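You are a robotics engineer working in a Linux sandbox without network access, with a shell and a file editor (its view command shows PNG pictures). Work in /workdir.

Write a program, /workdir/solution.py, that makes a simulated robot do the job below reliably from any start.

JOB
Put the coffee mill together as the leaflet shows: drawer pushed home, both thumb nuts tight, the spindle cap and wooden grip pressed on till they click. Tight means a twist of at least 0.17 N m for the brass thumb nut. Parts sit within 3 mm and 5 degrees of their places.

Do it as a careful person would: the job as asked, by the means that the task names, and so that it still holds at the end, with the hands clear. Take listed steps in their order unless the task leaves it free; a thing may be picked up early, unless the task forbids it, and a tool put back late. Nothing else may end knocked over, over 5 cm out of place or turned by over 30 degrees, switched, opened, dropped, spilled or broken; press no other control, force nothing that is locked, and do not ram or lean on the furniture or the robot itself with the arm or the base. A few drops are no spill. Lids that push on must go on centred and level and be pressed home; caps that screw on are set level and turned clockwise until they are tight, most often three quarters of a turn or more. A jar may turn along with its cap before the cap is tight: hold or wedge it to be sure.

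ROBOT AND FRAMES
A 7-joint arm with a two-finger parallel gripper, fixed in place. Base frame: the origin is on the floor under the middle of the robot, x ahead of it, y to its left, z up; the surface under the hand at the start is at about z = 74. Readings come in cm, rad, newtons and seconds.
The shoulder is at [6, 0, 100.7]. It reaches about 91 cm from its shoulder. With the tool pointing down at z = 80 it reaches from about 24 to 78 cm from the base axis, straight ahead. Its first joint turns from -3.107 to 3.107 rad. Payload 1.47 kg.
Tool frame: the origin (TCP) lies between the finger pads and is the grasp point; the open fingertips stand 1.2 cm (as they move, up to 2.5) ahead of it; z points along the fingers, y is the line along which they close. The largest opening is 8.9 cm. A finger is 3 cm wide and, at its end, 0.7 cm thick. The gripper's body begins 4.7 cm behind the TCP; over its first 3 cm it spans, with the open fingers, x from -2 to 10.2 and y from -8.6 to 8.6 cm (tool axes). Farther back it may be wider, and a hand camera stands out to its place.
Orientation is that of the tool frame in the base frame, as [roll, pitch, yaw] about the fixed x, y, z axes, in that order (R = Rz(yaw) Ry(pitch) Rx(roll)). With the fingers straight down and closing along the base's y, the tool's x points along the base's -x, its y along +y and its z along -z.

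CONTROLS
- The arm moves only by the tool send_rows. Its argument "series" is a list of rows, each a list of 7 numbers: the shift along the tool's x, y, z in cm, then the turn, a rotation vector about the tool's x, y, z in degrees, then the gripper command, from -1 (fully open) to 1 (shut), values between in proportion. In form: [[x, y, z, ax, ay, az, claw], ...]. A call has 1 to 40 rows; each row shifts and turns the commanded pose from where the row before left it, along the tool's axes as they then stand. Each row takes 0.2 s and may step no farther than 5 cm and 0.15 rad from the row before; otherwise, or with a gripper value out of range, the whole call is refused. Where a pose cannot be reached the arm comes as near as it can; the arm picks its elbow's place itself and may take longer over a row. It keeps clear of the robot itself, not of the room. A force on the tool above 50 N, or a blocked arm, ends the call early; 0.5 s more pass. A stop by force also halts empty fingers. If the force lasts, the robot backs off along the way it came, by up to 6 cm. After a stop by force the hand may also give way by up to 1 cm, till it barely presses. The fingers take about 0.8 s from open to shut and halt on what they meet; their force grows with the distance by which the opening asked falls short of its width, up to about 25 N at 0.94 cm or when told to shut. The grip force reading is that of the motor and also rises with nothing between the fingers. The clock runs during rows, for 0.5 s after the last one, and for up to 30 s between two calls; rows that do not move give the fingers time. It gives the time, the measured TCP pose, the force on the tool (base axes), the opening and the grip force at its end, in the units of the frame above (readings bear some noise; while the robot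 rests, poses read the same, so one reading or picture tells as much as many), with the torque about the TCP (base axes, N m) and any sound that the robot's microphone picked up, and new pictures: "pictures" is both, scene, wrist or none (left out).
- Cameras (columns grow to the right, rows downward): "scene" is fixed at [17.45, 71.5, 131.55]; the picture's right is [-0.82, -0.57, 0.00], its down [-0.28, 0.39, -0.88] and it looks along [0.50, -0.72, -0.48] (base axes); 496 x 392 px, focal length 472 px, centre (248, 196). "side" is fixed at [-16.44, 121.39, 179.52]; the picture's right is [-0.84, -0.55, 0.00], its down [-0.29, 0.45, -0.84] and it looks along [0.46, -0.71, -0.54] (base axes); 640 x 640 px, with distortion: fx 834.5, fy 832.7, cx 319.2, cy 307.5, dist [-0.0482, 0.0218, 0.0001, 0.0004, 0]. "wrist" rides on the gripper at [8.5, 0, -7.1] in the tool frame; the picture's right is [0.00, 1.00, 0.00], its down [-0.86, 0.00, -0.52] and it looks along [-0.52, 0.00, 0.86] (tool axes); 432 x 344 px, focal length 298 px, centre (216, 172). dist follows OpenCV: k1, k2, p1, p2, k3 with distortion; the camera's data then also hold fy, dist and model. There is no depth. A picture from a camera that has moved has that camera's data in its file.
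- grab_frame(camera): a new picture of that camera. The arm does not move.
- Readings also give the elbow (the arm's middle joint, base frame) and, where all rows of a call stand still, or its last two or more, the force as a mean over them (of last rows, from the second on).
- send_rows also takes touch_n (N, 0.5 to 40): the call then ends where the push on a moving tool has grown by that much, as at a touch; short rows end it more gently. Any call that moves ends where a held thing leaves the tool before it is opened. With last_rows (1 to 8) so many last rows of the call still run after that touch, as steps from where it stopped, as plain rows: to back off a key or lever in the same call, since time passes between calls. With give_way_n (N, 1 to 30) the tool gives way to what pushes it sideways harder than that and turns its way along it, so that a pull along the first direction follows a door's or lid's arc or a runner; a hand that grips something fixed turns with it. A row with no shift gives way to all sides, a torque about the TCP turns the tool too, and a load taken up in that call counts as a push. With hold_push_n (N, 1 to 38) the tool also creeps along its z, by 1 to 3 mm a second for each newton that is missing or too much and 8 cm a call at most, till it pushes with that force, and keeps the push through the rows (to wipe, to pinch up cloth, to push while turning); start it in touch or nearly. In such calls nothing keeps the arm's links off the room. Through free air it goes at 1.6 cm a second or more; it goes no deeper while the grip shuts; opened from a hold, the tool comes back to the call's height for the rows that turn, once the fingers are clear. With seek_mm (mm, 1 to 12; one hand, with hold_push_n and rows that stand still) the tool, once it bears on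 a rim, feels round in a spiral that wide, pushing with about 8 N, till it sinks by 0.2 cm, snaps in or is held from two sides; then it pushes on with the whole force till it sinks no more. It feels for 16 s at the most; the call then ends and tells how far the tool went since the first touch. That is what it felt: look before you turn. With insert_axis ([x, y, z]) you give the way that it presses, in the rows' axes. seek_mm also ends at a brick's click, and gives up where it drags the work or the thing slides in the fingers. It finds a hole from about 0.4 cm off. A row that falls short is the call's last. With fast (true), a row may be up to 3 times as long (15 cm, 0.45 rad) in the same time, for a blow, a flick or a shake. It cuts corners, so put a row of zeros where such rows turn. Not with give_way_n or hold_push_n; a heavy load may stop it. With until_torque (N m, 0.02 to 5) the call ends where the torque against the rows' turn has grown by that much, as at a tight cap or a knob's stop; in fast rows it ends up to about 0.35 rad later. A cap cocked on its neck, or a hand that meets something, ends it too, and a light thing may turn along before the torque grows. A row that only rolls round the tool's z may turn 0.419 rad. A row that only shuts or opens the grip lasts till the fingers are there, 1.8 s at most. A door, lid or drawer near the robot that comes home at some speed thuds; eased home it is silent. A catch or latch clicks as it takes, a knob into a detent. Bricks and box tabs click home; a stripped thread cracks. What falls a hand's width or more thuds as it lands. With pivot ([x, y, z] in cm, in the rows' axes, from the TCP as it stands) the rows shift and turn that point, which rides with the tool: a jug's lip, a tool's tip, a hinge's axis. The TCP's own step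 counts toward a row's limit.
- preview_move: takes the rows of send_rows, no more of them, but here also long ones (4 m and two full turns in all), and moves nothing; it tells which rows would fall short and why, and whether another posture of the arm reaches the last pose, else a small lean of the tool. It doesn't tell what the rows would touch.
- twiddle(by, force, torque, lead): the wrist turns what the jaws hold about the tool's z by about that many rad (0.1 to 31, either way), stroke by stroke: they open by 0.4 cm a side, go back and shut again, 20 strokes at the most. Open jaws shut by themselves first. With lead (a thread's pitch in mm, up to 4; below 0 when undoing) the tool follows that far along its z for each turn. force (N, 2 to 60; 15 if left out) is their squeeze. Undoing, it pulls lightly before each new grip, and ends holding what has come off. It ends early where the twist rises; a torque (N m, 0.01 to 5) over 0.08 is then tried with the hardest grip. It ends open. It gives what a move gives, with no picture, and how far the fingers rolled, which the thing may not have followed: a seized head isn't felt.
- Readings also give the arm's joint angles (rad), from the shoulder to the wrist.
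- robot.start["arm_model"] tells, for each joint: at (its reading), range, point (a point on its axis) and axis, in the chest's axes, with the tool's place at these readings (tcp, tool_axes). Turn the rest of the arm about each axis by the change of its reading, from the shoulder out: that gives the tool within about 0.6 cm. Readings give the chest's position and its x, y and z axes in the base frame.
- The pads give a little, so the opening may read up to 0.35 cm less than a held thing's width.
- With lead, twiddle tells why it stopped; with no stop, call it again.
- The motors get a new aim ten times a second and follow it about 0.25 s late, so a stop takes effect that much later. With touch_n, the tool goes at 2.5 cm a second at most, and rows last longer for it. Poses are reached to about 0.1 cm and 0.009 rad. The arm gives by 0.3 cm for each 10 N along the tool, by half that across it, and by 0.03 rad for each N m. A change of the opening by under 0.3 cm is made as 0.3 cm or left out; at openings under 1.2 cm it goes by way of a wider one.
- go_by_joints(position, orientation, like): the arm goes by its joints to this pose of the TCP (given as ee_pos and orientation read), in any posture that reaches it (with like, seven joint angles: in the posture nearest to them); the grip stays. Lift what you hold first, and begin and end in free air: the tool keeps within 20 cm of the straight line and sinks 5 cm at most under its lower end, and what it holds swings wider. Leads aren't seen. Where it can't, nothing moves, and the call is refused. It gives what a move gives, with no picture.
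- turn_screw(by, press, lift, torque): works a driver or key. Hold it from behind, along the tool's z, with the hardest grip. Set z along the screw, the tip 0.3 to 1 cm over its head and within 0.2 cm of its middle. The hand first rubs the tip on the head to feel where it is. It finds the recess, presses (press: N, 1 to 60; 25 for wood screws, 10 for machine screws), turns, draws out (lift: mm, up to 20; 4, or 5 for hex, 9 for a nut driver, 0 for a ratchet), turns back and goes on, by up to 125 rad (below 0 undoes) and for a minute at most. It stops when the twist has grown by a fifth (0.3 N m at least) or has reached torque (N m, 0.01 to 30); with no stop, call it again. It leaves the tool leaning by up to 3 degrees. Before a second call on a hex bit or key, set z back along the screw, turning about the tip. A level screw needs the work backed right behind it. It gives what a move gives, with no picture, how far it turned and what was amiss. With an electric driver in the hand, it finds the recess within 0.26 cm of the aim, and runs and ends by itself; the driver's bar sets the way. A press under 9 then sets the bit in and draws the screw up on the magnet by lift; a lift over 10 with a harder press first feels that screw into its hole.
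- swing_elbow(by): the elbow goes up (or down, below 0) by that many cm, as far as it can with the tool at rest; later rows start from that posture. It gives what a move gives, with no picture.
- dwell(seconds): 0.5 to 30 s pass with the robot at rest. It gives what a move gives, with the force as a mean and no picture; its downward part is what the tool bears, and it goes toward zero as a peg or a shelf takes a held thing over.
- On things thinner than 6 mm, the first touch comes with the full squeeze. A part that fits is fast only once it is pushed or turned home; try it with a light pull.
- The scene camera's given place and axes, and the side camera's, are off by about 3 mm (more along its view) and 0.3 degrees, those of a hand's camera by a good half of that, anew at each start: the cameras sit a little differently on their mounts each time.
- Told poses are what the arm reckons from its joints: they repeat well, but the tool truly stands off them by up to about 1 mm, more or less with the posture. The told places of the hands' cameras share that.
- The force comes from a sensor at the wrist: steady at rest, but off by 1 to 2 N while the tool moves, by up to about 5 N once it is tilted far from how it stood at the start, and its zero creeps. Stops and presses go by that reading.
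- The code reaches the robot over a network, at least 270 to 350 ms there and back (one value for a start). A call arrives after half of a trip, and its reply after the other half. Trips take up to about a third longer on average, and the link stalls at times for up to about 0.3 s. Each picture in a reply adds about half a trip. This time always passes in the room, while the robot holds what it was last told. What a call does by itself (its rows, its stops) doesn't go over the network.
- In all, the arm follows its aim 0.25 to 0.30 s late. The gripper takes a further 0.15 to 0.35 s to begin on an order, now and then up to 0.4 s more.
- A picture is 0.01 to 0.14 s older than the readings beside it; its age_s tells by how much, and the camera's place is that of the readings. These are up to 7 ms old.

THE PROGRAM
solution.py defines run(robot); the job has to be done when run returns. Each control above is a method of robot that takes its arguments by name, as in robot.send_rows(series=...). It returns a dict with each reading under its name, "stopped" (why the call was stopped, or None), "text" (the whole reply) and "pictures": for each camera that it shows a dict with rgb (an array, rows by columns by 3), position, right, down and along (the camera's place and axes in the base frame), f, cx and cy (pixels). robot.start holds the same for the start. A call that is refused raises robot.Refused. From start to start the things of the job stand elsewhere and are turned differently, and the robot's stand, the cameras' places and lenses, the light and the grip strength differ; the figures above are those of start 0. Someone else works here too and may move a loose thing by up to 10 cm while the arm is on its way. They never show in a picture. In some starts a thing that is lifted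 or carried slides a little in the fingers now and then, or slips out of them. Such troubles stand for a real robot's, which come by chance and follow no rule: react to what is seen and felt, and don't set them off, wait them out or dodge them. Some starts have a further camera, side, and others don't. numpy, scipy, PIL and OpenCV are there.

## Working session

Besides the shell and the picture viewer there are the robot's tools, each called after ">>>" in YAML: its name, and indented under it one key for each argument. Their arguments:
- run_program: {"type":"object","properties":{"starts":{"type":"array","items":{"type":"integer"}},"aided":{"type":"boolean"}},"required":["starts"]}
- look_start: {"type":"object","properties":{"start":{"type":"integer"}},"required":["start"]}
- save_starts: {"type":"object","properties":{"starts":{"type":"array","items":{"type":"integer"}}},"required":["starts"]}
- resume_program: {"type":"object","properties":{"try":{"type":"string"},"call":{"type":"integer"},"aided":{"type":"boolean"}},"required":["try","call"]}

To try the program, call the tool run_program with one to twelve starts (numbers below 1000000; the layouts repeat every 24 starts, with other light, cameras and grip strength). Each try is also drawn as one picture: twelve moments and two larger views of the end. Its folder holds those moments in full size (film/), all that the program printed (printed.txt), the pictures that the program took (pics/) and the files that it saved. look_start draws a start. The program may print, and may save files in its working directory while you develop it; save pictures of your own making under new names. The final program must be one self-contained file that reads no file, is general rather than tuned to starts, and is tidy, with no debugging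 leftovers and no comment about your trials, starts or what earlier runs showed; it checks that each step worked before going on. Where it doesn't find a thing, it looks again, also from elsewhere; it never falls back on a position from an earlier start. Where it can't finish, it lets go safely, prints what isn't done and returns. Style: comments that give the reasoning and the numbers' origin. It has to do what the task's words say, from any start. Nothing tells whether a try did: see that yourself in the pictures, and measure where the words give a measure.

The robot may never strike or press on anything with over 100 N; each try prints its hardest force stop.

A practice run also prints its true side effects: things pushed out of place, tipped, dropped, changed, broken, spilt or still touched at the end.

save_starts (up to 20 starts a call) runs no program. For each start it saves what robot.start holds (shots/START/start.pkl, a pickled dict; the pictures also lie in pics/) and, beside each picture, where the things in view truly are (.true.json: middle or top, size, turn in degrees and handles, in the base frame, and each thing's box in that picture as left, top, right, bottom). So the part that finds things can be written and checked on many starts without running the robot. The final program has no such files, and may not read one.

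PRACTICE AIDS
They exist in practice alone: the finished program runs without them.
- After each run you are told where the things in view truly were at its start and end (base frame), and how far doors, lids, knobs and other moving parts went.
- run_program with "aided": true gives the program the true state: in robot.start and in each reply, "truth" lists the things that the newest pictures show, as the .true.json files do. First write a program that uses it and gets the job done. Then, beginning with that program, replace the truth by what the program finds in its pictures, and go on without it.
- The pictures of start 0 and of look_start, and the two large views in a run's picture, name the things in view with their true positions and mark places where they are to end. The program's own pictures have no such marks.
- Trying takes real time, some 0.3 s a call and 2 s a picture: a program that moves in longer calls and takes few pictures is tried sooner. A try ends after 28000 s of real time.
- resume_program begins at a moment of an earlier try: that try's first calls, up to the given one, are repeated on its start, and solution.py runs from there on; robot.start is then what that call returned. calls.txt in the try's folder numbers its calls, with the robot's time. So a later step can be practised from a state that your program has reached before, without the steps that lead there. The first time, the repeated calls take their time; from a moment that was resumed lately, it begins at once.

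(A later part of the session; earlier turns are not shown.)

```bash
cd /workdir; cat src/h_scout.py src/g_parts.py
```

```text
# ---------------------------------------------------------------- knowing where things are

class Scout:
    """Moves the hand among the things on the table, and keeps track of where they are."""

    def __init__(self, robot):
        self.robot, self.arm = robot, Arm(robot)
        self.lens = Lens(robot.start["pictures"]["wrist"], self.arm.pose)
        self.parts, self.boards, self.others = new_parts(), [], []
        self.mill = Thing(MILL)
        self.held = self.grasp = self.hold = None   # the part in the fingers, their grasp, its pose in the tool's frame

    def things(self, *but):
        return [thing for thing in (*self.boards, self.mill, *self.others, *self.parts)
                if thing.pose is not None and thing is not self.held and thing not in but]

    def planner(self, *but):
        return Planner(self.arm, self.things(*but))

    def look(self):
        return View(self.robot.grab_frame(camera="wrist")["pictures"]["wrist"], self.lens, self.arm.opening)

    def feel(self):
        """Note where the held part now is, and make sure that it is still between the pads."""
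        if self.held is None:
            return
        part = self.held
        part.pose = self.arm.pose @ self.hold
        if "left the tool" in self.arm.stopped:
            self.arm.grip(0)    # the fingers close in on it again if it only slid
        if self.arm.opening < 0.25:
            self.held = None
            part.lose()
            raise Trouble(f"the {part.name} slipped out of the fingers")

    def move(self, *goals, **options):
        """Glide, and go on after a stop that only came from a hitch in the grip.  True if nothing was met."""
        for _ in range(4):
            arrived = self.arm.glide(*goals, **options)
            hitch = "left the tool" in self.arm.stopped
            self.feel()
            if not hitch or len(goals) > 1:
                break
        return arrived

    def travel(self, goal):
        """Go to a pose by a way that is clear of all known things."""
        for _ in range(4):
            balls = hand_balls(round(self.arm.opening, 1))
            if self.held:
                balls = np.r_[balls, dots(carry(self.hold, self.held.shape.skin))]
            route = self.planner().route(goal, balls)
            LOG("route", goal[:3, 3], route and len(route))  #D
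            if route is None:
                raise Trouble("there is no clear way for the hand")
            if all(self.arm.jump(joints) for joints in route):
                return self.feel()
            why = self.arm.stopped
            self.feel()
            if "left the tool" not in why:
                break
        raise Trouble(f"the arm was stopped on its way: {why}")

    def aimed(self, attitudes, eyes):
        """Tool poses with these attitudes that bring the camera to these points."""
        tools = np.array(attitudes)
        tools[..., :3, 3] = eyes - tools[..., :3, :3] @ self.lens.mount[:3, 3]
        return tools

    def survey(self):
        """Pictures of the whole table from three arcs round the shoulder.  The camera stays 34 cm
        above it, where a picture spans 50 cm, and the fingertips 20 cm, above all that stands there."""
        start = raised(self.arm.pose, max(0, 110 - self.arm.pose[2, 3]) * Z)
        if self.mill.pose is None:
            self.arm.jump(self.arm.solve(start)[0][0])      # the elbow may start out low and to one side
        views, sense = [], -1 if self.arm.pose[1, 3] > 0 else 1
        for radius, pitch, span, count in ((44, 22, 54, 5), (60, 28, 54, 8), (76, 45, 49, 8)):
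            for bearing in sense * np.linspace(-span, span, count):
                eye = self.arm.shoulder * [1, 1, 0] + radius * turn(Z, bearing)[:3, 0] + 108 * Z
                self.travel(self.aimed(hand_down(bearing, pitch), eye))
                if self.arm.opening < WIDEST - 0.2:
                    self.arm.grip(WIDEST)
                views.append(self.look())
            sense = -sense
        return views

    def look_at(self, thing, count=2, distance=None, views=()):
        """Add to some pictures of a thing till there are so many, from directions well apart.
        At the usual distance the thing fills the picture's middle, just beyond the fingertips."""
        views, distance = list(views), distance or 15 + 0.7 * thing.shape.size
        points = carry(thing.pose, thing.shape.core[:16])
        attitudes = np.array([hand_down(yaw, pitch) for yaw in range(0, 360, 20) for pitch in (-12, 0, 15, 30, 45)] * 4)
        sights, farther = (attitudes @ self.lens.mount)[:, :3, 2], np.repeat([0, 3, 7, 13], len(attitudes) // 4)
        eyes = thing.middle - (distance + farther[:, None]) * sights
        tools, planner = self.aimed(attitudes, eyes), self.planner()
        costs = 0.15 * planner.awkwardness(tools) + farther / 3
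        free = np.isfinite(costs) & (clearance(posed(tools, hand_balls(WIDEST)), planner.things, limit=2.1) > 2)
        eyes, sights, tools, costs = eyes[free], sights[free], tools[free], costs[free]
        if not len(tools):
            raise Trouble("the camera can't get near enough")
        joints = self.arm.solve(tools)[0]
        costs += planner.stretching(tools[:, None])
        checked = np.zeros(len(tools), bool)
        while len(views) < count:
            effort = 0.6 * np.abs(joints - self.arm.joints).max(1)
            for view in views:
                effort += 8 * np.maximum(0, 1 - angle_between(sights, thing.middle - view.camera[:3, 3]) / 50)
            while not checked[best := np.argmin(costs + effort)]:
                checked[best] = True
                costs[best] += 6 * hidden(points, eyes[best], self.things(thing)).mean()
            if not np.isfinite(costs[best]):
                raise Trouble("the camera can't get near enough")
            self.travel(tools[best])
            if self.arm.opening < WIDEST - 0.2:
                self.arm.grip(WIDEST)
            views.append(self.look())
        return views

    def take_stock(self):
        """Find all that is on the table, and learn the camera's errors on the way."""
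        views = self.survey()
        learn_table_tint(self.lens, views)
        self.boards, self.mill = find_boards(views), find_mill(views)
        calibrate(self.lens, views, [*self.boards, self.mill], [self.mill])
        self.others = [find_leaflet(views, self.boards[1])]
        self.others += find_clutter(views, [self.mill, *self.others])
        find_parts(self.parts, views, self.things(), [board.middle for board in self.boards])
        close = self.look_at(self.mill, 5, 23)
        face_front(self.mill, close)
        calibrate(self.lens, views + close, [*self.boards, self.mill], self.things(*self.boards))
        face_front(self.mill, close)
        for part in self.parts:         # wood on the bare table, say, is hard to tell from afar
            if part.pose is None:
                self.inspect(part, self.search_table(part, views))
        LOG("lens", self.lens.error[:3, 3], np.degrees(rotation_vector(self.lens.error)), "missing", [p.name for p in self.parts if p.pose is None])  #D
        SHOW("mill", close, [self.mill], self.things())  #D

    def place_mill(self, pose):
        """What is on the mill goes along with it."""
        for part in self.parts:
            if part.seat is not None:
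                part.pose = pose @ inverse(self.mill.pose) @ part.pose
        self.mill.pose = pose

    def refit_mill(self, views, doubt=0.3, reaches=(4, 2.5, 2, 1.5), guess=None):
        mill = Thing(MILL, self.mill.pose if guess is None else guess)
        worth = fit(mill, views, self.things(self.mill) + [self.held] * bool(self.held),
                    (doubt, doubt, 0.001, 0.001, 0.001, 10 * doubt), reaches=reaches)
        LOG("mill", round(worth, 2), "moved", mill.pose[:2, 3] - self.mill.pose[:2, 3], round(heading(mill.pose[:3, 0]) - heading(self.mill.pose[:3, 0]), 1))  #D
        if worth > FAIR:
            self.place_mill(mill.pose)
        return worth > FAIR

    def search_mill(self, views, reach, swing):
        """Look for the mill within some distance and angle of where it was."""
        offsets = lattice(reach, 0.3)
        guesses = [best_shift(MILL, self.mill.pose @ turn(Z, yaw), views, offsets) for yaw in range(-swing, swing + 1, 2)]
        return self.refit_mill(views, 1.0, (8, 5, 3, 2), max(guesses, key=first)[1])

    def check_mill(self):
        """Make sure of where the mill stands; it may have been pushed, or moved by someone."""
        if not self.refit_mill(self.look_at(self.mill, 2, 26), 1.0, (8, 5, 3, 2)):
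            self.search_mill(self.look_at(self.mill, 3, 36), 12, 44)
            if not self.refit_mill(self.look_at(self.mill, 2, 26), 1.0, (8, 5, 3, 2)):
                raise Trouble("the mill is not where it was")

    def confirm(self, part, views):
        """Fit a loose part afresh in close pictures.  From afar, a small one that lies may pass for upright."""
        others, guess = self.things(part), Thing(part.shape, part.pose)
        fit(guess, views, others, (1, 1, 0.5, 15, 15, 15), reaches=(8, 5, 3, 2, 1.5))
        found = [(belief(part, guess.pose, views, others), guess.pose)]
        if found[0][0] < (0.8 if part.shape.size < 2.5 else SURE):
            place = np.array([*part.middle[:2], carry(part.pose, part.shape.skin)[:, 2].min() + 0.9])
            found += [locate(part, views, others, [place], upright, 4) for upright in (True, False)]
        worth, pose = max(found, key=first)
        LOG("confirm", part.name, [round(f[0], 2) for f in found], pose is not None and (carry(pose, part.shape.middle), round(tilt_of(pose))))  #D
        SHOW("confirm_" + part.name, views, [Thing(part.shape, pose)], others)  #D
        part.pose = pose if worth > FAIR else None
        return worth > FAIR

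    def suspects(self, part, views, places):
        """The few poses at these places that the pictures speak for at all, the likeliest first."""
        others = self.things(part)
        found = [max((locate(part, views, others, [place], upright, 3) for upright in (True, False)), key=first)
                 for place in places]
        LOG("suspects", part.name, [(round(w, 2), carry(p, part.shape.middle).round()) for w, p in sorted(found, key=first)[::-1][:4] if w])  #D
        return [pose for worth, pose in sorted(found, key=first)[::-1][:3] if worth > 0.3]

    def search_near(self, part):
        views = self.look_at(Thing(CAP, shift(*part.last[:2], TABLE + 1)), 4, 32)
        return self.suspects(part, views, seeds(part, views, self.things(), TABLE + 1.5, [part.last], 8))

    def search_on_mill(self, part):
        """A part may lie on the mill at any height, so the search starts from each spot where a small ball would rest."""
        spots = self.mill.pose[:3, 3] + lattice(9, 1.2 + 0.8 * part.shape.size)
        columns = spots[:, None] + np.arange(17, 0, -0.4)[:, None] * Z
        gaps = clearance(dots(columns.reshape(-1, 3))[:, None], self.things(), limit=0.6).reshape(len(spots), -1)
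        spots = columns[np.arange(len(spots)), np.argmax(gaps < 0.5, 1)] + 0.6 * Z
        return self.suspects(part, self.look_at(Thing(CAP, self.mill.pose @ shift(z=11)), 4, 22), spots)

    def search_table(self, part, views=None):
        views, homes = views or self.survey(), [thing.middle for thing in (*self.boards, self.mill)]
        return self.suspects(part, views, seeds(part, views, self.things(), TABLE + 1.5, homes, 16))

    def inspect(self, part, poses):
        """Look closely at some poses till one proves to be the part's.  Gives the pictures that show it, or None."""
        for part.pose in poses:
            try:
                if self.confirm(part, views := self.look_at(part)):
                    return views
            except Trouble as trouble:
                print(f"No close look for the {part.name}:", trouble)
        part.pose = None

    def find(self, part):
        """Get close pictures of a loose part.  If it isn't where it was, look ever farther round for it."""
        searches = [self.search_table]
        if part.pose is not None:
            part.last = part.middle
            if views := self.inspect(part, [part.pose]):
                return views
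        if part.last is not None:
            by_mill = bool(length((part.last - self.mill.middle)[:2]) < 14)
            searches = [self.search_on_mill] * by_mill + [self.search_near, self.search_table] + [self.search_on_mill] * (not by_mill)
        for search in searches:
            LOG("search", part.name, search.__name__, part.last)  #D
            if views := self.inspect(part, search(part)):
                return views
        raise Trouble(f"the {part.name} is nowhere to be seen")


# ---------------------------------------------------------------- the parts and their seats

def both_ways(width, foot, top, across, cost=0.0):
    return [Pinch(width, foot, top, side * np.array(across), cost) for side in (1, -1)]


def new_parts():
    """The mill's parts.  Large and plain ones come first, since what is found is left out of later
    searches.  The widths are what the fingers read on them; a pinch far from the weight costs more."""
    rim = both_ways(0.66, (4.95, 0, 2.95), (5.38, 0, 4.2), (1.25, 0, -0.43))
    bar = [pinch for x in (0, -2, 2, -3.6, 3.6) for pinch in both_ways(2.2, (x, 0, 0), (x, 0, 0.8), Y, 0.5 * abs(x))]
    hub = [Pinch(2.4, 0.05, 1.3, Y), Pinch(2.4, 0.05, 1.3, -Y, 3)]     # on the arm's side, the camera can't see the spindle
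    hub += both_ways(1.14, (3.3, 0, 0.55), (3.3, 0, 1.2), Y, 4) + both_ways(0.64, (THROW, 0, 1.4), (THROW, 0, 3.1), X, 6)
    knob = [Pinch(1.41, (0, KNOB, 0.9), (0, KNOB, 2.05), turn(Z, yaw)[:3, 0]) for yaw in range(0, 360, 45)]
    knob += [pinch for x in (0, -0.9, 0.9) for pinch in both_ways(4.35, (x - 0.6, 3.37, 0.5), (x + 0.6, 3.37, 0.5), Y, 8)]
    walls = [pinch for x in (0, -2.6, 2.6) for pinch in both_ways(0.99, (x, -0.5, 3.0), (x, -0.5, 4.8), Y, 0.4 * abs(x))]
    walls += [pinch for x in (-4.38, 4.38) for y in (2.0, 5.5, 9) for pinch in both_ways(0.48, (x, y, 2), (x, y, 4), X, 3)]
    walls += both_ways(0.48, (0, 11.06, 2), (0, 11.06, 4), Y, 3)
    pillar, nut = [Pinch(1.6, 0, 4.7)], [Pinch(2.4, 0.4, 1.4)]
    return [Part("hopper", HOPPER, BRASS, rim, lies=45),
            Part("bridge", BRIDGE, BLACK, bar, spins=2, flips=True),
            Part("crank", CRANK, BLACK, hub, spins=1),
            *(Part("lid", LID, WOOD, knob, spins=1) for _ in range(2)),
            Part("drawer", DRAWER, WOOD, walls, spins=1),
            Part("washer", WASHER, RED, [Pinch(2.8, 0, 0.4)], flips=True),
            Part("wheel", WHEEL, STEEL, [Pinch(4.0, 0, 0.8)], flips=True),
            Part("burr", BURR, DULL_STEEL, [Pinch(4.2, 0.05, 2.55)], flips=True),
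            Part("spindle", SPINDLE, DULL_STEEL, [Pinch(0.8, 4.8, 10.4)], lies=85),
            Part("collar", COLLAR, STEEL, [Pinch(2.2, 0, 0.8)], flips=True),
            Part("spring", SPRING, STEEL, [Pinch(1.6, 0, 1.95)], flips=True),
            *(Part("pillar", PILLAR, BRASS, pillar, flips=True) for _ in range(2)),
            Part("bush", BUSH, BRONZE, [Pinch(2.4, 0.8, 1.5)], lies=55),
            *(Part("nut", NUT, PALE_BRASS, nut) for _ in range(2)),
            Part("cap", CAP, BRASS, [Pinch(1.76, 0, 1.2)]),
            Part("grip", GRIP, WOOD, [Pinch(2.76, 2.2, 3.4)], lies=82)]


TIP, STUD_TOP = 19.3, 15.9      # heights in the mill of the spindle's and the studs' ends
DRAWER_OUT = 4.5                # the drawer is let go this far out; its weight is then over the mill's foot
TIGHT = 0.25                    # N m; the task asks for 0.17

# A height in the mill at which a part's foot has to find an opening, the thing
# that it must fit there, and how far to the back of its seat it should pass.
Gate = namedtuple("Gate", "height guide aside", defaults=[0.0])


class Step:
    """A step of the leaflet: a part, its seat in the mill's frame, and its gates.  A part that
    slides down by itself may be let go `drop` above its seat, and one that has to be
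    screwed or pressed goes in freely only to `proud` above it."""

    def __init__(self, name, seat, *gates, drop=0.0, proud=0.0):
        self.name, self.seat, self.drop, self.proud = name, seat, drop, proud
        self.gates = [Gate(*gate) for gate in gates]


ON_TIP, ON_STUD = (TIP, "spindle"), (STUD_TOP, "mill")
STEPS = [Step("drawer", shift(0, -6.5, 1.15)),
         Step("burr", shift(z=7.8), (9.3, "mill")),
         Step("spindle", shift(z=6.02), (10.4, "mill"), (7.6, "mill")),
         Step("spring", shift(z=10.4), ON_TIP, drop=0.5),
         Step("collar", shift(z=12.35), ON_TIP, drop=0.5),
         *(Step("pillar", shift(x, 0, 9.0), ON_STUD) for x in (-STUD, STUD)),
         Step("hopper", shift(z=9.35), (TIP, "mill"), (10.4, "burr")),
         Step("bridge", shift(z=13.7), ON_TIP, ON_STUD),
         Step("bush", shift(z=13.75), ON_TIP, (14.5, "bridge")),
         *(Step("nut", shift(x, 0, 14.5), ON_STUD, proud=0.8) for x in (-STUD, STUD)),
         *(Step("lid", shift(z=13.25) @ turn(Z, yaw), (15.2, "hopper", 0.25), (13.6, "hopper")) for yaw in (0, 180)),
         Step("wheel", shift(z=15.3), ON_TIP, drop=0.5),
         Step("washer", shift(z=16.1), ON_TIP, drop=0.5),
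         Step("crank", shift(z=16.55), ON_TIP),
         Step("cap", shift(z=18.2), ON_TIP, proud=0.1),
         Step("grip", shift(THROW, 0, 17.85), (19.75, "crank"), proud=0.1)]
```

```bash
cd /workdir; cat src/f_plan.py src/b_arm.py src/a_base.py
```

```text
# ---------------------------------------------------------------- keeping clear

WALL = 98.0                     # the wall behind the table, less a centimetre


@lru_cache(maxsize=64)
def hand_balls(opening):
    """Balls (x, y, z, radius) that fill the hand, in the tool's frame; the sizes are
    the task's, and for the links and the camera's bracket those seen in pictures."""
    tip, half, balls = finger_reach(opening), opening / 2, []
    for side in (1, -1):
        balls += [(x, side * (half + y), tip - 0.1, 0.1) for x in (-1.4, 0, 1.4) for y in (0.1, 0.6)]
        balls += [(x, side * (half + r), tip - back, r) for back, r in ((0.35, 0.35), (1, 0.38), (1.7, 0.42), (2.5, 0.48), (3.3, 0.55))
                  for x in np.linspace(r - 1.5, 1.5 - r, 4)]
        balls += [(x, side * (half + out), tip - back, r) for back, out, r in ((4.6, 1.15, 1.15), (6.1, 1.9, 1.3), (7.7, 2.9, 1.4))
                  for x in (-0.4, 0.4)]
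    balls += [(x, y, -5.6, 1.0) for x in (-1.4, 0, 1.4) for y in np.linspace(-4.2, 4.2, 7)]
    balls += [(0, y, -8.3, 2.9) for y in (-2.4, 0, 2.4)] + [(0, 0, z, 4.2) for z in (-13, -18, -23)]
    balls += [(-4.7, y, -10.2, 2.0) for y in (-1.2, 1.2)] + [(9, 0, -7, 2.1), (6.8, 0, -8.8, 1.6), (4.5, 0, -10.5, 1.6)]
    return np.array(balls)


def posed(poses, balls):
    """Balls carried by each of many poses."""
    centres = balls[:, :3] @ np.swapaxes(poses[..., :3, :3], -1, -2) + poses[..., None, :3, 3]
    return np.concatenate([centres, np.broadcast_to(balls[:, 3:], (*centres.shape[:-1], 1))], -1)


def dots(points):
    return np.c_[points, np.zeros(len(points))]


def forearm_balls(pivots):
    """Balls round the forearm and the wrist, for rows of the joints' pivots."""
    shares = np.linspace(0.2, 1, 5)[:, None]
    centres = pivots[:, None, 3] * (1 - shares) + pivots[:, None, 5] * shares
    return np.concatenate([centres, np.full((*centres.shape[:-1], 1), 6.5)], -1)


def clearance(balls, things, room=True, limit=3.0):
    """The smallest gap, up to a limit, between each row of balls and the things, the table and the wall."""
    flat = balls.reshape(-1, 4)
    centres, radii = flat[:, :3], flat[:, 3]
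    gaps = np.full(len(flat), limit)
    if room:
        gaps = np.minimum(gaps, np.minimum(centres[:, 2] - TABLE, WALL - centres[:, 0]) - radii)
    low, high = (centres - radii[:, None]).min(0) - limit, (centres + radii[:, None]).max(0) + limit
    for thing in things:
        middle, half = thing.middle, np.abs(thing.pose[:3, :3]) @ (thing.shape.bounds[1] - thing.shape.middle)
        if (middle - half > high).any() or (middle + half < low).any():
            continue
        near = np.nonzero(centres[:, 2] - radii < middle[2] + half[2] + limit)[0]
        near = near[(np.abs(centres[near, :2] - middle[:2]) - half[:2]).max(1) < radii[near] + limit]
        for solid in thing.shape.solids if len(near) else ():
            own = carry(solid.back @ inverse(thing.pose), centres[near])
            close = np.maximum(solid.bounds[0] - own, own - solid.bounds[1]).max(1) < radii[near] + gaps[near]
            if close.any():
                gaps[near[close]] = np.minimum(gaps[near[close]], solid.distance(own[close]) - radii[near[close]])
    return gaps.reshape(balls.shape[:-1]).min(-1)


def raised(poses, vector):
    return shift(*vector) @ poses


def backed(poses, distance):
    return poses @ shift(z=-distance)


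# ---------------------------------------------------------------- grasps

class Pinch:
    """A line on a part that can lie between the pads, which then close along `across` to `width`."""

    def __init__(self, width, foot, top, across=Y, cost=0.0):
        self.width, self.across, self.cost = width, unit(across), cost
        self.foot, self.top = (end * Z if np.isscalar(end) else np.array(end, float) for end in (foot, top))


class Grasp:
    """The tool's pose in a part's frame, and the fingers' opening on it and beside it."""

    def __init__(self, tool, width, opening, cost=0.0):
        self.tool, self.width, self.opening, self.cost = tool, width, opening, cost


HOVER = 6.0                     # the fingers come in and go out straight over this distance


def ways_in(tools):
    return np.stack([backed(tools, way) for way in (0, 0.8, 2, 3.6, HOVER)], -3)


@lru_cache(maxsize=None)
def grasps_on(shape, pinches):
    """The ways to lay the pads on a shape's pinches: from all round, more or less deep,
    in the pads' middle or off it.  The more of the line they cover, the surer they hold."""
    grasps, alone = [], [Thing(shape, np.eye(4))]
    for pinch in pinches:
        span, along = length(pinch.top - pinch.foot), unit(pinch.top - pinch.foot)
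        line, reach = np.linspace(pinch.foot, pinch.top, 21), finger_reach(pinch.width)
        frame = shift(*line[10])
        frame[:3, :3] = np.transpose([np.cross(along, pinch.across), pinch.across, -along])
        depths = np.r_[span / 2 - 0.1, np.arange(min(0.35, span / 2) - span / 2, span / 2 + 1.3, 0.2 + span / 10)]
        ways = np.array(list(itertools.product(depths, (0, -0.85, 0.85))))
        tools = np.array([frame @ turn(Y, pitch) for pitch in range(-180, 180, 15)])[:, None] @ np.array(
            [shift(aside, 0, depth - reach) for depth, aside in ways])
        x, _, z, _ = np.moveaxis(posed(inverse(tools), dots(line)), -1, 0)
        inside = np.minimum(1.45 - np.abs(x), np.minimum(reach - z, z - reach + 3.8))
        covered, deepest = span * np.mean(inside > 0.02, -1), inside.max(-1)
        costs = (pinch.cost + 3 * (1 - np.minimum(covered / min(span, 2.6), 1))
                 + 2 * np.maximum(0, 1 - deepest) + 0.5 * np.abs(ways[:, 1]))
        holds = (covered > min(0.45, 0.6 * span)) & (deepest > 0.28)
        for room, cramped in ((1.5, 0), (0.8, 1.5)):
            gaps = clearance(posed(ways_in(tools[holds]), hand_balls(pinch.width + room)), alone, False, 0.3).min(1)
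            grasps += [Grasp(tool, pinch.width, pinch.width + room, cost + cramped)
                       for tool, cost, gap in zip(tools[holds], costs[holds], gaps) if gap > 0.22]
    return grasps


class Planner:
    """Chooses how the hand takes and sets down a part, and its way between poses, among known things."""

    def __init__(self, arm, things):
        self.arm, self.things = arm, things

    def awkwardness(self, tools):
        """A cost for hand poses: leaning is bad, and so is a wrist turned far from its middle.  The arm's
        kinematics keep the point 25 cm behind the TCP between 21 and 72 cm from the shoulder."""
        lean = angle_between(tools[..., :3, 2], -Z)
        outward = (tools[..., :3, 3] - self.arm.shoulder) * [1, 1, 0]
        level = (tools[..., :3, 0] + tools[..., :3, 2] * tools[..., 2:3, 0]) * [1, 1, 0]
        stretch = length(tools[..., :3, 3] - 25 * tools[..., :3, 2] - self.arm.shoulder)
        return np.where((lean < 95) & (stretch > 21) & (stretch < 72),
                        (lean / 22) ** 2 + (angle_between(level, outward) / 130) ** 2, np.inf)

    def crowding(self, poses, opening):
        """A cost for the smallest gap round the hand along each row of poses."""
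        gaps = clearance(posed(poses, hand_balls(opening)), self.things, limit=1.5).min(1)
        return np.where(gaps > 0.06, 0.35 / np.maximum(gaps, 0.06) - 0.35 / 1.5, np.inf)

    def stretching(self, poses):
        """A cost for the arm's posture along each row of poses."""
        joints, reached = self.arm.solve(poses)
        reached &= clearance(forearm_balls(self.arm.forward(joints)[1]), self.things, limit=1.1) > 1
        joints = joints.reshape(len(poses), -1, 7)
        # Straight rows would flip the wrist where its middle joint passes through zero.
        smooth = (np.ptp(joints, axis=1).max(1) < 1.0) & (np.abs(joints[..., 5]).min(1) > 0.22)
        cost = np.maximum(0, 0.9 - joints[..., 3].min(1)) + np.maximum(0, np.abs(joints[..., 6]).max(1) - 2.7)
        return np.where(reached.reshape(len(poses), -1).all(1) & smooth, 6 * cost, np.inf)

    def cheapest(self, grasp, tools, costs, way, most=np.inf):
        """Of some places where the fingers could take or leave a part, the best: its cost and its number.
        The open hand comes or goes along its axis, and the closed one along `way`."""
        numbers = np.nonzero(costs < most)[0]
        if len(numbers):
            numbers = numbers[np.argsort(rough := costs[numbers] + self.crowding(tools[numbers, None], grasp.opening))]
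            numbers = numbers[:min(6, np.sum(rough < most))]
        if not len(numbers):
            return np.inf, None
        coming = ways_in(tools[numbers])
        going = np.stack([raised(tools[numbers], share * way) for share in (0, 0.15, 0.4, 0.7, 1)], 1)
        costs = costs[numbers] + np.maximum(self.crowding(coming, grasp.opening), self.crowding(going, grasp.width))
        left = costs < most
        if left.any():
            costs[left] += self.stretching(np.stack([coming[left, 0], coming[left, -1], going[left, -1]], 1))
        return costs.min(), numbers[costs.argmin()]

    def carrying(self, part, lift, goals, extra, entry, best=24.0):
        """The cheapest grasp that takes a part and brings it to one of the goals: the grasp, the part's
        pose as the grasp takes it, and the goal.  None if all cost more than leaning by 60 degrees."""
        starts, grasps = part.alike(part.pose), grasps_on(part.shape, part.pinches)
        tools = np.array([grasp.tool for grasp in grasps])[:, None]
        tips = np.array([[[x, 0, finger_reach(grasp.width), 1] for x in (-1.5, 1.5)] for grasp in grasps])
        takes, puts = (np.where(np.einsum("pk,gkj,gtj->gpt", poses[:, 2], tools[:, 0], tips).min(2) > TABLE + 0.05,
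                                weight * self.awkwardness(poses @ tools) + more, np.inf)
                       for poses, weight, more in ((starts, 1, 0), (goals, 1.5, extra)))
        bounds = [grasp.cost for grasp in grasps] + takes.min(1) + puts.min(1)
        choice = None
        for number in np.argsort(bounds):
            grasp, most = grasps[number], best - 0.15 - 0.02 * best     # a small gain isn't worth the search
            if bounds[number] >= most:
                break
            put, goal = self.cheapest(grasp, goals @ grasp.tool, puts[number], entry, most - grasp.cost - takes[number].min())
            take, start = self.cheapest(grasp, starts @ grasp.tool, takes[number], lift, most - grasp.cost - put)
            if grasp.cost + take + put < best:
                best, choice = grasp.cost + take + put, (grasp, starts[start], goals[goal])
        self.cost = best  #D
        return choice

    def gaps_along(self, joints, balls):
        tools, pivots, _ = self.arm.forward(joints)
        return tools, np.minimum(clearance(posed(tools, balls), self.things), clearance(forearm_balls(pivots), self.things))

    def route(self, goal, balls):
        """Joint angles to go through to a pose, straight in the joints from one to the next:
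        directly, or over poses above the start and the end.  None if there is no such way."""
        heights = (3, 7, 12, 18, 25)
        ends = []
        for pose, joints in ((self.arm.pose, self.arm.joints), (goal, self.arm.solve(goal)[0][0])):
            inward = unit((self.arm.shoulder - pose[:3, 3]) * [1, 1, 0])
            solved, reached = self.arm.solve([raised(pose, height * (Z + pull * inward)) for height in heights for pull in (0, 0.5, 1.2)])
            ends.append([(0, joints)] + [(height + 2, options[able.argmax()]) for height, options, able
                                         in zip(heights, solved.reshape(-1, 3, 7), reached.reshape(-1, 3)) if able.any()])
        rims, rim_gaps = self.gaps_along([end[0][1] for end in ends], balls)

        @lru_cache(maxsize=None)
        def along(*pair):
            a, b = (ends[side][number][1] for side, number in pair)
            return self.gaps_along(np.linspace(a, b, 2 + int(np.abs(b - a) @ (45, 45, 20, 35, 15, 20, 7))), balls)

        def free(care, *pair):
            # The arm cuts corners, so a way keeps 2 cm clear, except right above an end that is itself tighter.
            tools, gaps = along(*pair)
            need = np.min([min(gap, 0.7 * care * gap) - 0.05 + 0.3 * care * length(tools[:, :2, 3] - rim[:2, 3])
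                           for rim, gap in zip(rims, rim_gaps)], 0)
            return (gaps > np.minimum(need, 2.0 * care)).all()

        def ladder(care, side, top):
            """Straight in the joints is bowed in the room, so a way up may have to call at lower poses."""
            for rung in range(top):
                if free(care, (side, rung), (side, top)) and (below := ladder(care, side, rung)):
                    return below + [ends[side][top][1]]
            return [] if top else [ends[side][0][1]]

        pairs = sorted(itertools.product(*(range(len(end)) for end in ends)),
                       key=lambda pair: ends[0][pair[0]][0] + ends[1][pair[1]][0])
        for care, (i, j) in itertools.product((1, 0.3), pairs):
            if (up := ladder(care, 0, i)) and (down := ladder(care, 1, j)) and free(care, (0, i), (1, j)):
                return up[1:] + down[::-1]
        return None


# ---------------------------------------------------------------- the arm

WIDEST = 8.89                   # the fingers' largest opening


def finger_reach(opening):
    """How far the fingertips stand ahead of the TCP.  They swing on links, so
    this changes with the opening; measured by touching the table."""
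    return float(np.interp(opening, [0, 1.1, 2.2, 3.6, 5.3, 7.07, WIDEST],
                           [2.47, 2.54, 2.57, 2.45, 2.25, 1.87, 1.25]))


class Arm:
    """The robot's controls in terms of poses, and the arm's kinematics."""

    def __init__(self, robot):
        self.robot = robot
        model = {key: np.array(value, float)
                 for key, value in robot.start["arm_model"].items()}
        chest = shift(*robot.start["chest position"])
        chest[:3, :3] = np.transpose(robot.start["chest axes"])
        self.zero, self.limits = model["at"], model["range"]
        self.pivots = carry(chest, model["point"])
        self.axes = unit(model["axis"] @ chest[:3, :3].T)
        tool = shift(*model["tcp"])
        tool[:3, :3] = Rotation.from_matrix(model["tool_axes"].T).as_matrix()
        self.tool = chest @ tool
        self.shoulder = self.pivots[1]
        self.claw, self.heard = -1.0, ""
        self.read(robot.start)
        self.aim = self.pose

    def read(self, reply):
        self.pose = shift(*reply["ee_pos"])
        self.pose[:3, :3] = Rotation.from_euler("xyz", reply["orientation"]).as_matrix()
        self.joints = np.array(reply["joint angles"], float)
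        self.opening = reply["opening"]
        self.force = np.array(reply["contact_force"], float)
        self.stopped = reply["stopped"] or ""
        self.text = reply["text"]
        self.heard += "".join(line for line in self.text.splitlines() if line.startswith("heard"))

    def call(self, control, **arguments):
        try:
            self.read(getattr(self.robot, control)(**arguments))
        except self.robot.Refused as refusal:
            raise Trouble(f"{control} was refused: {refusal}") from None

    def forward(self, joints):
        """Tool poses, and each joint's pivot and axis, for rows of joint angles."""
        joints = np.atleast_2d(joints)
        link = np.tile(np.eye(4), (len(joints), 1, 1))
        pivots, axes = [], []
        for pivot, axis, angle in zip(self.pivots, self.axes, (joints - self.zero).T):
            pivots.append(link[:, :3, :3] @ pivot + link[:, :3, 3])
            axes.append(link[:, :3, :3] @ axis)
            step = np.tile(np.eye(4), (len(joints), 1, 1))
            step[:, :3, :3] = Rotation.from_rotvec(np.outer(angle, axis)).as_matrix()
            step[:, :3, 3] = pivot - step[:, :3, :3] @ pivot
            link = link @ step
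        return link @ self.tool, np.stack(pivots, 1), np.stack(axes, 1)

    def solve(self, poses):
        """Joint angles for tool poses, and which of them can be reached.  The
        third joint stays at zero, which keeps the elbow up, away from the table."""
        poses = np.reshape(poses, (-1, 4, 4))
        wrist = poses[:, :3, 3] - 22 * poses[:, :3, 2] - self.shoulder
        joints = np.tile([0, 0.2, 0, 1.3, 0, 1.1, 0], (len(poses), 1))
        joints[:, 0] = np.arctan2(wrist[:, 1], wrist[:, 0])
        rest = np.swapaxes(self.forward(joints)[0], 1, 2)[:, :3, :3] @ poses[:, :3, :3]
        joints[:, 6] = np.arctan2(rest[:, 1, 0] - rest[:, 0, 1], rest[:, 0, 0] + rest[:, 1, 1])
        todo = np.arange(len(poses))
        for _ in range(40):     # damped least squares; 30 cm weigh as much as 1 rad
            now, pivots, axes = self.forward(joints[todo])
            miss = np.c_[(poses[todo, :3, 3] - now[:, :3, 3]) / 30, rotation_vector(
                poses[todo, :3, :3] @ np.swapaxes(now[:, :3, :3], 1, 2))]
            slope = np.concatenate([np.cross(axes, now[:, None, :3, 3] - pivots) / 30, axes], 2)
            slope[:, 2] = 0
            step = (slope @ np.linalg.solve(np.swapaxes(slope, 1, 2) @ slope + 1e-3 * np.eye(6),
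                                            miss[..., None]))[..., 0]
            joints[todo] += step / np.maximum(1, np.abs(step).max(1) / 0.4)[:, None]
            todo = todo[length(miss) > 5e-4]
            if not len(todo):
                break
        joints[:, 6] = wrap(joints[:, 6], 2 * np.pi)
        reached = ((joints > self.limits[:, 0] + 0.06) & (joints < self.limits[:, 1] - 0.06)).all(1)
        reached &= (joints[:, 3] > 0.62) & (joints[:, 3] < 2.9)     # the elbow is straight at 0.4
        reached &= np.abs(joints[:, 4]) < 1.9                       # the wrist is not flipped over
        reached[todo] = False
        return joints, reached

    def jump(self, goal):
        """Go through free air, straight in the joints.  A swing of over 0.8 rad is
        split, since the tool has to keep within 20 cm of a straight line."""
        count = int(np.abs(goal - self.joints)[:6].max() / 0.8) + 1
        for joints in np.linspace(self.joints, goal, count + 1)[1:]:
            pose = self.forward(joints)[0][0]
            self.call("go_by_joints", position=pose[:3, 3].tolist(), like=joints.tolist(),
                      orientation=Rotation.from_matrix(pose[:3, :3]).as_euler("xyz").tolist())
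            self.aim = self.pose
            self.asked = pose  #D
            if self.stopped:
                return False
        return True

    def rows(self, start, goal, step, degrees):
        """Rows for a straight move, in even steps no longer than those given."""
        way = goal[:3, 3] - start[:3, 3]
        spin = rotation_vector(start[:3, :3].T @ goal[:3, :3])
        count = int(max(1, np.ceil(length(way) / step), np.ceil(np.degrees(length(spin)) / degrees)))
        frames = start[:3, :3] @ Rotation.from_rotvec(np.outer(range(count), spin / count)).as_matrix()
        return [[*(way / count @ frame), *np.degrees(spin / count), self.claw] for frame in frames]

    def send(self, rows, **options):
        self.call("send_rows", series=np.array(rows, float).tolist(), **options)

    def twiddle(self, **arguments):
        self.call("twiddle", **arguments)
        self.aim = self.pose

    def glide(self, *goals, step=3.0, degrees=7.0, **options):
        """Move straight through poses, with one step length for all or one for each.  Rows add up
        from the commanded pose, not the measured one, so that is tracked in `aim`.  True if not stopped."""
        start = self.aim
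        rows = [row for leg in zip((start,) + goals, goals, np.broadcast_to(step, len(goals)))
                for row in self.rows(*leg, degrees)]
        for first in range(0, len(rows), 40):
            self.send(rows[first:first + 40], **options)
            if self.stopped or "out of reach" in self.text:
                self.aim = self.pose
                return False
        LOG("   glide", len(rows), "miss", self.pose[:3, 3] - goals[-1][:3, 3], np.degrees(rotation_vector(inverse(goals[-1]) @ self.pose)), *(["after jump", start[:3, 3] - self.asked[:3, 3]] if getattr(self, "asked", None) is not None else [])); self.asked = None  #D
        self.aim = self.pose if "hold_push_n" in options else goals[-1]
        return True

    def grip(self, opening):
        """Bring the fingers to an opening; 0 is the full squeeze."""
        self.claw = float(np.clip(1 - 2 * opening / WIDEST, -1, 1))
        self.send([[0, 0, 0, 0, 0, 0, self.claw]])
"""Put the coffee mill together as its leaflet shows.

Every thing of the job has a small solid model.  The wrist camera's sharp edges
are fitted to these models, which tells where a part lies, how it sits in the
fingers and whether it has gone home; the same models keep the hand clear of
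the other things.  Lengths are in cm, angles in degrees, joint angles in rad,
and a pose is a 4 x 4 matrix in the robot's base frame.
"""
import itertools
from collections import namedtuple
from functools import cached_property, lru_cache

import cv2
import numpy as np
from scipy import ndimage
from scipy.spatial import cKDTree
from scipy.spatial.transform import Rotation

cv2.setNumThreads(1)

TABLE = 74.0                    # the table's top, from the task
X, Y, Z = np.eye(3)


# ---------------------------------------------------------------- poses

def shift(x=0.0, y=0.0, z=0.0):
    pose = np.eye(4)
    pose[:3, 3] = x, y, z
    return pose


def turn(axis, degrees, about=(0, 0, 0)):
    """A turn round an axis that runs through the point `about`."""
    pose = np.eye(4)
    pose[:3, :3] = cv2.Rodrigues(unit(axis) * np.radians(degrees))[0]
    pose[:3, 3] = about - pose[:3, :3] @ about
    return pose


def nudge(step, about=(0, 0, 0)):
    """Six numbers as a pose: a shift, and a rotation vector (rad) at `about`."""
    pose = np.eye(4)
    pose[:3, :3] = cv2.Rodrigues(np.array(step[3:6], float))[0]
    pose[:3, 3] = step[:3] + about - pose[:3, :3] @ about
    return pose


def inverse(pose):
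    return np.linalg.inv(pose)


def carry(pose, points):
    """Points in a pose's frame, given in the frame that the pose stands in."""
    return np.asarray(points, float) @ pose[:3, :3].T + pose[:3, 3]


def length(vectors):
    return np.linalg.norm(vectors, axis=-1)


def unit(vectors):
    vectors = np.asarray(vectors, float)
    return vectors / np.maximum(length(vectors), 1e-12)[..., None]


def rotation_vector(matrices):
    return Rotation.from_matrix(matrices[..., :3, :3]).as_rotvec()


def angle_between(a, b):
    return np.degrees(np.arccos(np.clip(np.sum(unit(a) * unit(b), -1), -1, 1)))


def heading(vector):
    return float(np.degrees(np.arctan2(vector[1], vector[0])))


def wrap(degrees, period=360.0):
    return (degrees + period / 2) % period - period / 2


def hand_down(yaw=0.0, pitch=0.0):
    """Fingers down, the camera on the side that `yaw` points to; a pitch
    swings the fingertips toward that side."""
    return turn(Z, yaw) @ turn(Y, -pitch) @ np.diag([1.0, -1, -1, 1])


class Trouble(Exception):
    """A step did not go as planned; the message says what was seen or felt."""
```

```bash
cd /workdir; cat src/c_shapes.py
```

```text
# ---------------------------------------------------------------- solid models

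def box(x0, x1, y0, y1):
    return np.array([[x0, y0], [x1, y0], [x1, y1], [x0, y1]], float)


def arc(radius, x=0.0, y=0.0, start=0.0, end=352.5, count=48):
    angles = np.radians(np.linspace(start, end, count))
    return np.c_[x + radius * np.cos(angles), y + radius * np.sin(angles)]


def tube(inner, outer, top, foot=0.0):
    return box(inner, outer, foot, top)


def around(loop, spacing):
    """Walk round an anticlockwise loop.  Gives its corners with the outward
    normals before and after them, and evenly spread points with their normal."""
    sides = np.roll(loop, -1, 0) - loop
    normals = unit(sides[:, ::-1] * [1, -1])
    ends = np.cumsum(length(sides))
    count = max(12, int(ends[-1] / spacing))
    along = (np.arange(count) + 0.5) * ends[-1] / count
    side = np.searchsorted(ends, along)
    points = loop[side] + sides[side] - unit(sides[side]) * (ends[side] - along)[:, None]
    return (loop, np.roll(normals, 1, 0), normals), (points, normals[side])


class Solid:
    """A flat outline with holes, either drawn along z between two heights or,
    without heights, turned round z.  Loops run anticlockwise.  A dark solid
    takes up room but shows no edges."""

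    def __init__(self, outline, heights=None, holes=(), at=np.eye(4), dark=False):
        self.loops = [np.array(outline, float)] + [hole[::-1] for hole in holes]
        self.heights, self.at, self.back, self.dark = heights, at, inverse(at), dark
        low, high = self.loops[0].min(0), self.loops[0].max(0)
        if heights:
            self.bounds = np.array([[*low, heights[0]], [*high, heights[1]]])
        else:
            self.bounds = np.array([[-high[0], -high[0], low[1]], [high[0], high[0], high[1]]])
        self.middle = carry(at, self.bounds.mean(0))
        self.radius = length(self.bounds[1] - self.bounds[0]) / 2
        self.cell = max(0.02, (high - low).max() / 400)
        self.corner = low - 1.5
        self.cells = np.ceil((high - low + 3) / self.cell).astype(int)

    @cached_property
    def table(self):
        """The signed distance to the outline on a fine grid."""
        mask = np.zeros(self.cells[::-1], np.uint8)
        drawn = [[loop for loop in self.loops]] + ([] if self.heights else [[self.loops[0] * [-1, 1]]])
        for loops in drawn:     # a turned outline is mirrored, so that its axis is no surface
            cv2.fillPoly(mask, [np.int32((loop - self.corner) / self.cell * 16) for loop in loops], 1, shift=4)
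        outside, inside = (cv2.distanceTransform(m, cv2.DIST_L2, 0) for m in (1 - mask, mask))
        return np.where(mask, 1 - inside, outside) * np.float32(self.cell)

    def distance(self, points):
        """Signed distance of points that are given in the solid's own frame."""
        x, y, z = points[..., 0], points[..., 1], points[..., 2]
        u, v = (x, y) if self.heights else (np.hypot(x, y), z)
        u, v = (u - self.corner[0]) / self.cell, (v - self.corner[1]) / self.cell
        i, j = np.clip(u, 0, self.cells[0] - 1), np.clip(v, 0, self.cells[1] - 1)
        flat = self.table[(j + 0.5).astype(int), (i + 0.5).astype(int)] + np.hypot(u - i, v - j) * self.cell
        if not self.heights:
            return flat
        beyond = np.maximum(self.heights[0] - z, z - self.heights[1])
        return np.where((flat > 0) & (beyond > 0), np.hypot(flat, beyond), np.maximum(flat, beyond))

    def blocks(self, points, eye):
        """Which lines from points to an eye pass through the solid."""
        points, eye = carry(self.back, points), carry(self.back, eye)
        rays = unit(eye - points) + 1e-9
        cuts = (self.bounds[:, None] - points) / rays
        enter = np.maximum(cuts.min(0).max(1), 0.2)
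        leave = np.minimum(cuts.max(0).min(1), length(eye - points))
        hit = leave > enter
        if hit.any():
            enter, inside = enter[hit, None], (leave - enter)[hit, None]
            along = enter + inside * np.linspace(0.03, 0.97, int(np.clip(inside.max() / 0.2, 4, 32)))
            hit[hit] = self.distance(points[hit, None] + along[..., None] * rays[hit, None]).min(1) < -0.015
        return hit

    def edges(self, spacing):
        """Bits of edge: place, direction and the normals of the two faces that
        meet there.  Round faces count as many narrow flat ones."""
        bits = []

        def add(*vectors):
            bits.append(np.stack(np.broadcast_arrays(*vectors), -2).reshape(-1, 4, 3))

        def level(flat, z):
            return np.c_[flat, np.full(len(flat), z)]

        def spun(flat, angles):
            r, z = np.moveaxis(np.atleast_2d(flat)[:, None], -1, 0)
            return np.stack(np.broadcast_arrays(r * np.cos(angles), r * np.sin(angles), z), -1)

        for loop in self.loops:
            (corners, before, after), (points, normals) = around(loop, spacing)
            if self.heights:
                for z, face in zip(self.heights, (-Z, Z)):
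                    add(level(points, z), np.cross(Z, level(normals, 0)), level(normals, 0), face)
                for z in np.arange(self.heights[0] + spacing / 2, self.heights[1], spacing):
                    add(level(corners, z), Z, level(before, 0), level(after, 0))
                continue
            for corner, a, b in zip(corners, before, after):
                if corner[0] > 0:
                    angles = np.linspace(0, 2 * np.pi, max(12, int(6.3 * corner[0] / spacing)), False)
                    add(spun(corner, angles), spun([1, 0], angles + np.pi / 2), spun(a, angles), spun(b, angles))
            keep = (points[:, 0] > 0.01) & (np.abs(normals[:, 0]) > 0.05)
            points, normals, angles = points[keep], normals[keep], np.radians(np.arange(0, 360, 10))
            add(spun(points, angles), spun(normals[:, ::-1] * [-1, 1], angles),
                spun(normals, angles - np.radians(5)), spun(normals, angles + np.radians(5)))
        bits = np.concatenate(bits) @ self.at[:3, :3].T
        bits[:, 0] += self.at[:3, 3]
        return bits


class Shape:
    """Solids that move as one."""

    def __init__(self, *solids):
        self.solids = solids
        corners = np.concatenate([carry(s.at, list(itertools.product(*s.bounds.T))) for s in solids])
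        self.bounds = np.array([corners.min(0), corners.max(0)])
        self.middle = self.bounds.mean(0)
        self.size = (self.bounds[1] - self.bounds[0]).max() / 2
        self.radius = length(corners - self.middle).max()
        self.spacing = float(np.clip(self.size / 16, 0.14, 0.4))

    def distance(self, points):
        return np.min([s.distance(carry(s.back, points)) for s in self.solids], 0)

    @cached_property
    def edges(self):
        """The bits of edge that lie on the surface, and which of them are creases.
        A ring of points round a crease is far from half buried."""
        bits = np.concatenate([solid.edges(self.spacing) for solid in self.solids if not solid.dark])
        ring = arc(0.12, start=11.25, end=348.75, count=16)
        buried = (self.distance(bits[:, None, 0] + ring[:, :1] * bits[:, None, 2] + ring[:, 1:] * np.cross(
            bits[:, 1], bits[:, 2])[:, None]) < 0).mean(1)
        sharp = angle_between(bits[:, 2], bits[:, 3]) > 35
        keep = (buried < 0.85) & ~(sharp & (np.abs(buried - 0.5) < 0.05))
        bevelled = sharp & (buried < 0.45)      # a bevel of 0.5 mm moves the edge that shows inward
        bits[bevelled, 0] -= 0.02 * (bits[bevelled, 2] + bits[bevelled, 3])
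        return bits[keep], sharp[keep], buried[keep] > 0.55

    @cached_property
    def skin(self):
        """Points spread over the surface, one to each cell of a grid."""
        points = self.edges[0][:, 0]
        return points[np.unique(np.round(points / (3 * self.spacing)), axis=0, return_index=True)[1]]

    @cached_property
    def core(self):
        """Points inside: whichever way it is seen, their pixels show this shape."""
        points = np.random.default_rng(0).uniform(*self.bounds, (4000, 3))
        return points[self.distance(points) < -0.04][:120]


def lathe(*outline):
    return Shape(Solid(outline))


@lru_cache(maxsize=32)
def fingers(opening, grow=0.0):
    """Both fingers as the wrist camera sees them, made larger by `grow`."""
    tip = finger_reach(opening) + grow
    outline = np.array([[-grow, tip], [-grow, tip - 9], [3.0 + grow, tip - 9],
                        [1.2 + grow, tip - 4.3], [0.7 + grow, tip]]) + [opening / 2, 0]
    upright = turn(Z, 90) @ turn(X, 90)
    return Shape(*(Solid(outline, (-1.4 - grow, 1.4 + grow), at=turn(Z, side) @ upright) for side in (0, 180)))


def post(x, y, radius, top, foot=0.0, dark=False):
    return Solid(tube(0, radius, top, foot), at=shift(x, y), dark=dark)


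# The models' sizes were measured in close pictures and between the fingers.  A
# part's frame has its origin under its axis, z up as it sits in the mill.  The
# mill's x points to the right as seen from its front, and its y to the back.
STUD = 6.8                      # the studs stand this far to either side of the spindle
BOLT = [(0, 9), (0.3, 9), (0.3, 14.2), (0.35, 14.3), (0.35, 15.7), (0.2, 15.9), (0, 15.9)]
MILL = Shape(
    Solid(box(-8.8, 8.8, -8.25, 7.75), (0, 1.15)),
    Solid([(-7.8, -6.5), (-4.8, -6.5), (-4.8, 5.3), (4.8, 5.3), (4.8, -6.5), (7.8, -6.5),
           (7.8, 6.5), (-7.8, 6.5)], (1.15, 5.4)),
    Solid(box(-7.8, 7.8, -6.5, 6.5), (5.4, 9.0), holes=[arc(2.6)]),
    Solid(tube(2.3, 4.3, 9.3, 9.0)),
    Solid([(1.7, 5.5), (2.9, 5.5), (2.9, 9.1), (2.3, 9.1), (2.3, 7.8), (1.7, 7.8)], dark=True),
    Solid(tube(0.52, 0.82, 7.6, 6.0)),
    Solid(BOLT, at=shift(STUD)), Solid(BOLT, at=shift(-STUD)))
DRAWER = Shape(
    Solid(box(-4.62, 4.62, 0, 11.3), (0, 0.4)),
    Solid([(-4.62, 0), (-4.14, 0), (-4.14, 10.82), (4.14, 10.82), (4.14, 0), (4.62, 0),
           (4.62, 11.3), (-4.62, 11.3)], (0.4, 4.0)),
    Solid(box(-5.4, 5.4, -1, 0), (0.05, 4.8)),
    Solid([(0, 0), (0.5, 0), (0.5, 1.2), (1.0, 1.2), (1.0, 2.0), (0.6, 2.2), (0, 2.2)],
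          at=shift(0, -1, 2.4) @ turn(X, 90)))
BURR = lathe(*tube(1.52, 2.1, 2.6))
SPINDLE = Shape(
    Solid([(0, 0), (0.4, 0), (0.4, 1.45), (1.0, 1.45), (1.3, 1.8), (0.9, 4.35), (0.4, 4.35), (0.4, 10.4),
           (0.3, 10.4), (0.3, 13.15), (0.2, 13.3), (0, 13.3)]),
    Solid(arc(0.4, start=30, end=330, count=6), (10.4, 12.0)))
SPINDLE_END = lathe((0, 9), (0.38, 9), (0.38, 12), (0.3, 12), (0.3, 13.15), (0.2, 13.3), (0, 13.3))
SPRING = lathe(*tube(0.54, 0.82, 1.95))
COLLAR = lathe(*tube(0.46, 1.1, 0.8))
PILLAR = lathe(*tube(0.37, 0.8, 4.7))
HOPPER = lathe((2.15, 0), (2.65, 0), (2.65, 1.1), (3.4, 1.35), (4.15, 1.8), (4.8, 2.4), (5.28, 3.2), (5.57, 4.22),
               (5.22, 4.22), (4.85, 3.2), (4.4, 2.5), (3.8, 1.9), (3.1, 1.45), (2.15, 1.12))
BRIDGE = Shape(Solid(box(-8, 8, -1.1, 1.1), (0, 0.8), holes=[arc(0.73), arc(0.38, STUD), arc(0.38, -STUD)]))
BUSH = lathe((0.42, 0), (0.65, 0), (0.65, 0.8), (1.2, 0.8), (1.2, 1.5), (0.42, 1.5))
NUT = lathe((0.33, 0), (0.7, 0), (0.7, 0.4), (1.22, 0.4), (1.22, 1.4), (0.33, 1.4))
KNOB = 3.35                     # from the middle of a lid's round edge to its knob
LID = Shape(
    Solid(arc(5.55, 0, 0, 12.3, 167.7, 24), (0.35, 0.72)),
    Solid(arc(5.1, 0, 0, 15, 165, 24), (0, 0.35)),
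    Solid([(0, 0.7), (0.72, 0.7), (0.72, 2.0), (0.45, 2.27), (0, 2.27)], at=shift(0, KNOB)))
WHEEL = lathe(*tube(0.5, 2.0, 0.8))
WASHER = lathe(*tube(0.5, 1.4, 0.4))
THROW = 8.5                     # from the crank's hub to its pin
CRANK = Shape(
    Solid(tube(0.38, 1.2, 1.36)),
    Solid(box(1.0, THROW - 0.5, -0.57, 0.57), (0.55, 1.2)),
    Solid([(0, 0), (0.8, 0), (0.8, 1.3), (0.32, 1.3), (0.32, 3.05), (0.2, 3.2), (0, 3.2)], at=shift(THROW)))
CAP = lathe((0.33, 0), (0.9, 0), (0.9, 1.2), (0.68, 1.5), (0.36, 1.73), (0, 1.8), (0, 1.2), (0.33, 1.2))
GRIP = lathe((0.36, 0), (0.95, 0), (0.95, 1.55), (1.38, 2.2), (1.42, 2.8), (1.38, 3.4), (1.0, 3.9), (0.6, 4.0),
             (0, 4.0), (0, 2.4), (0.36, 2.4))

# The parts are laid out on two green boards; the left one has pegs, pedestals
# and two rails.  Green on green shows no edges to speak of.
BOARD = 0.8
SLAB = Solid(np.concatenate([arc(0.8, x * 14.7, y * 12.7, a, a + 90, 5) for x, y, a in
                             ((1, 1, 0), (-1, 1, 90), (-1, -1, 180), (1, -1, 270))]), (0, BOARD))
LEFT_BOARD = Shape(
    SLAB, Solid(tube(0.45, 0.95, 2.2), at=shift(6, -10.5), dark=True),
    post(-0.5, -6.5, 0.7, 1.4, dark=True), post(-7, -8, 1.0, 1.4, dark=True),
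    *(post(x, y, 0.32, 1.9, dark=True) for x, y in ((-0.5, 10.5), (-0.5, 5), (-0.5, -1), (-6.5, -1), (-0.5, -6.5), (-7, -8))),
    *(Solid(box(-14.6, -10.4, y - 0.4, y + 0.4), (0, 1.6), dark=True) for y in (-3.5, 3.5)))
RIGHT_BOARD = Shape(SLAB, post(-11.5, 9, 0.8, 1.5, dark=True), post(-11.5, 9, 0.32, 1.85, dark=True))
# The leaflet is an A3 sheet that leans back at 60 degrees on a stand behind the right board.
LEAFLET = Shape(Solid([(-0.2, 0), (18.5, 0), (15.6, 27.2)], (-21.2, 21.2), at=turn(X, 90)))
```

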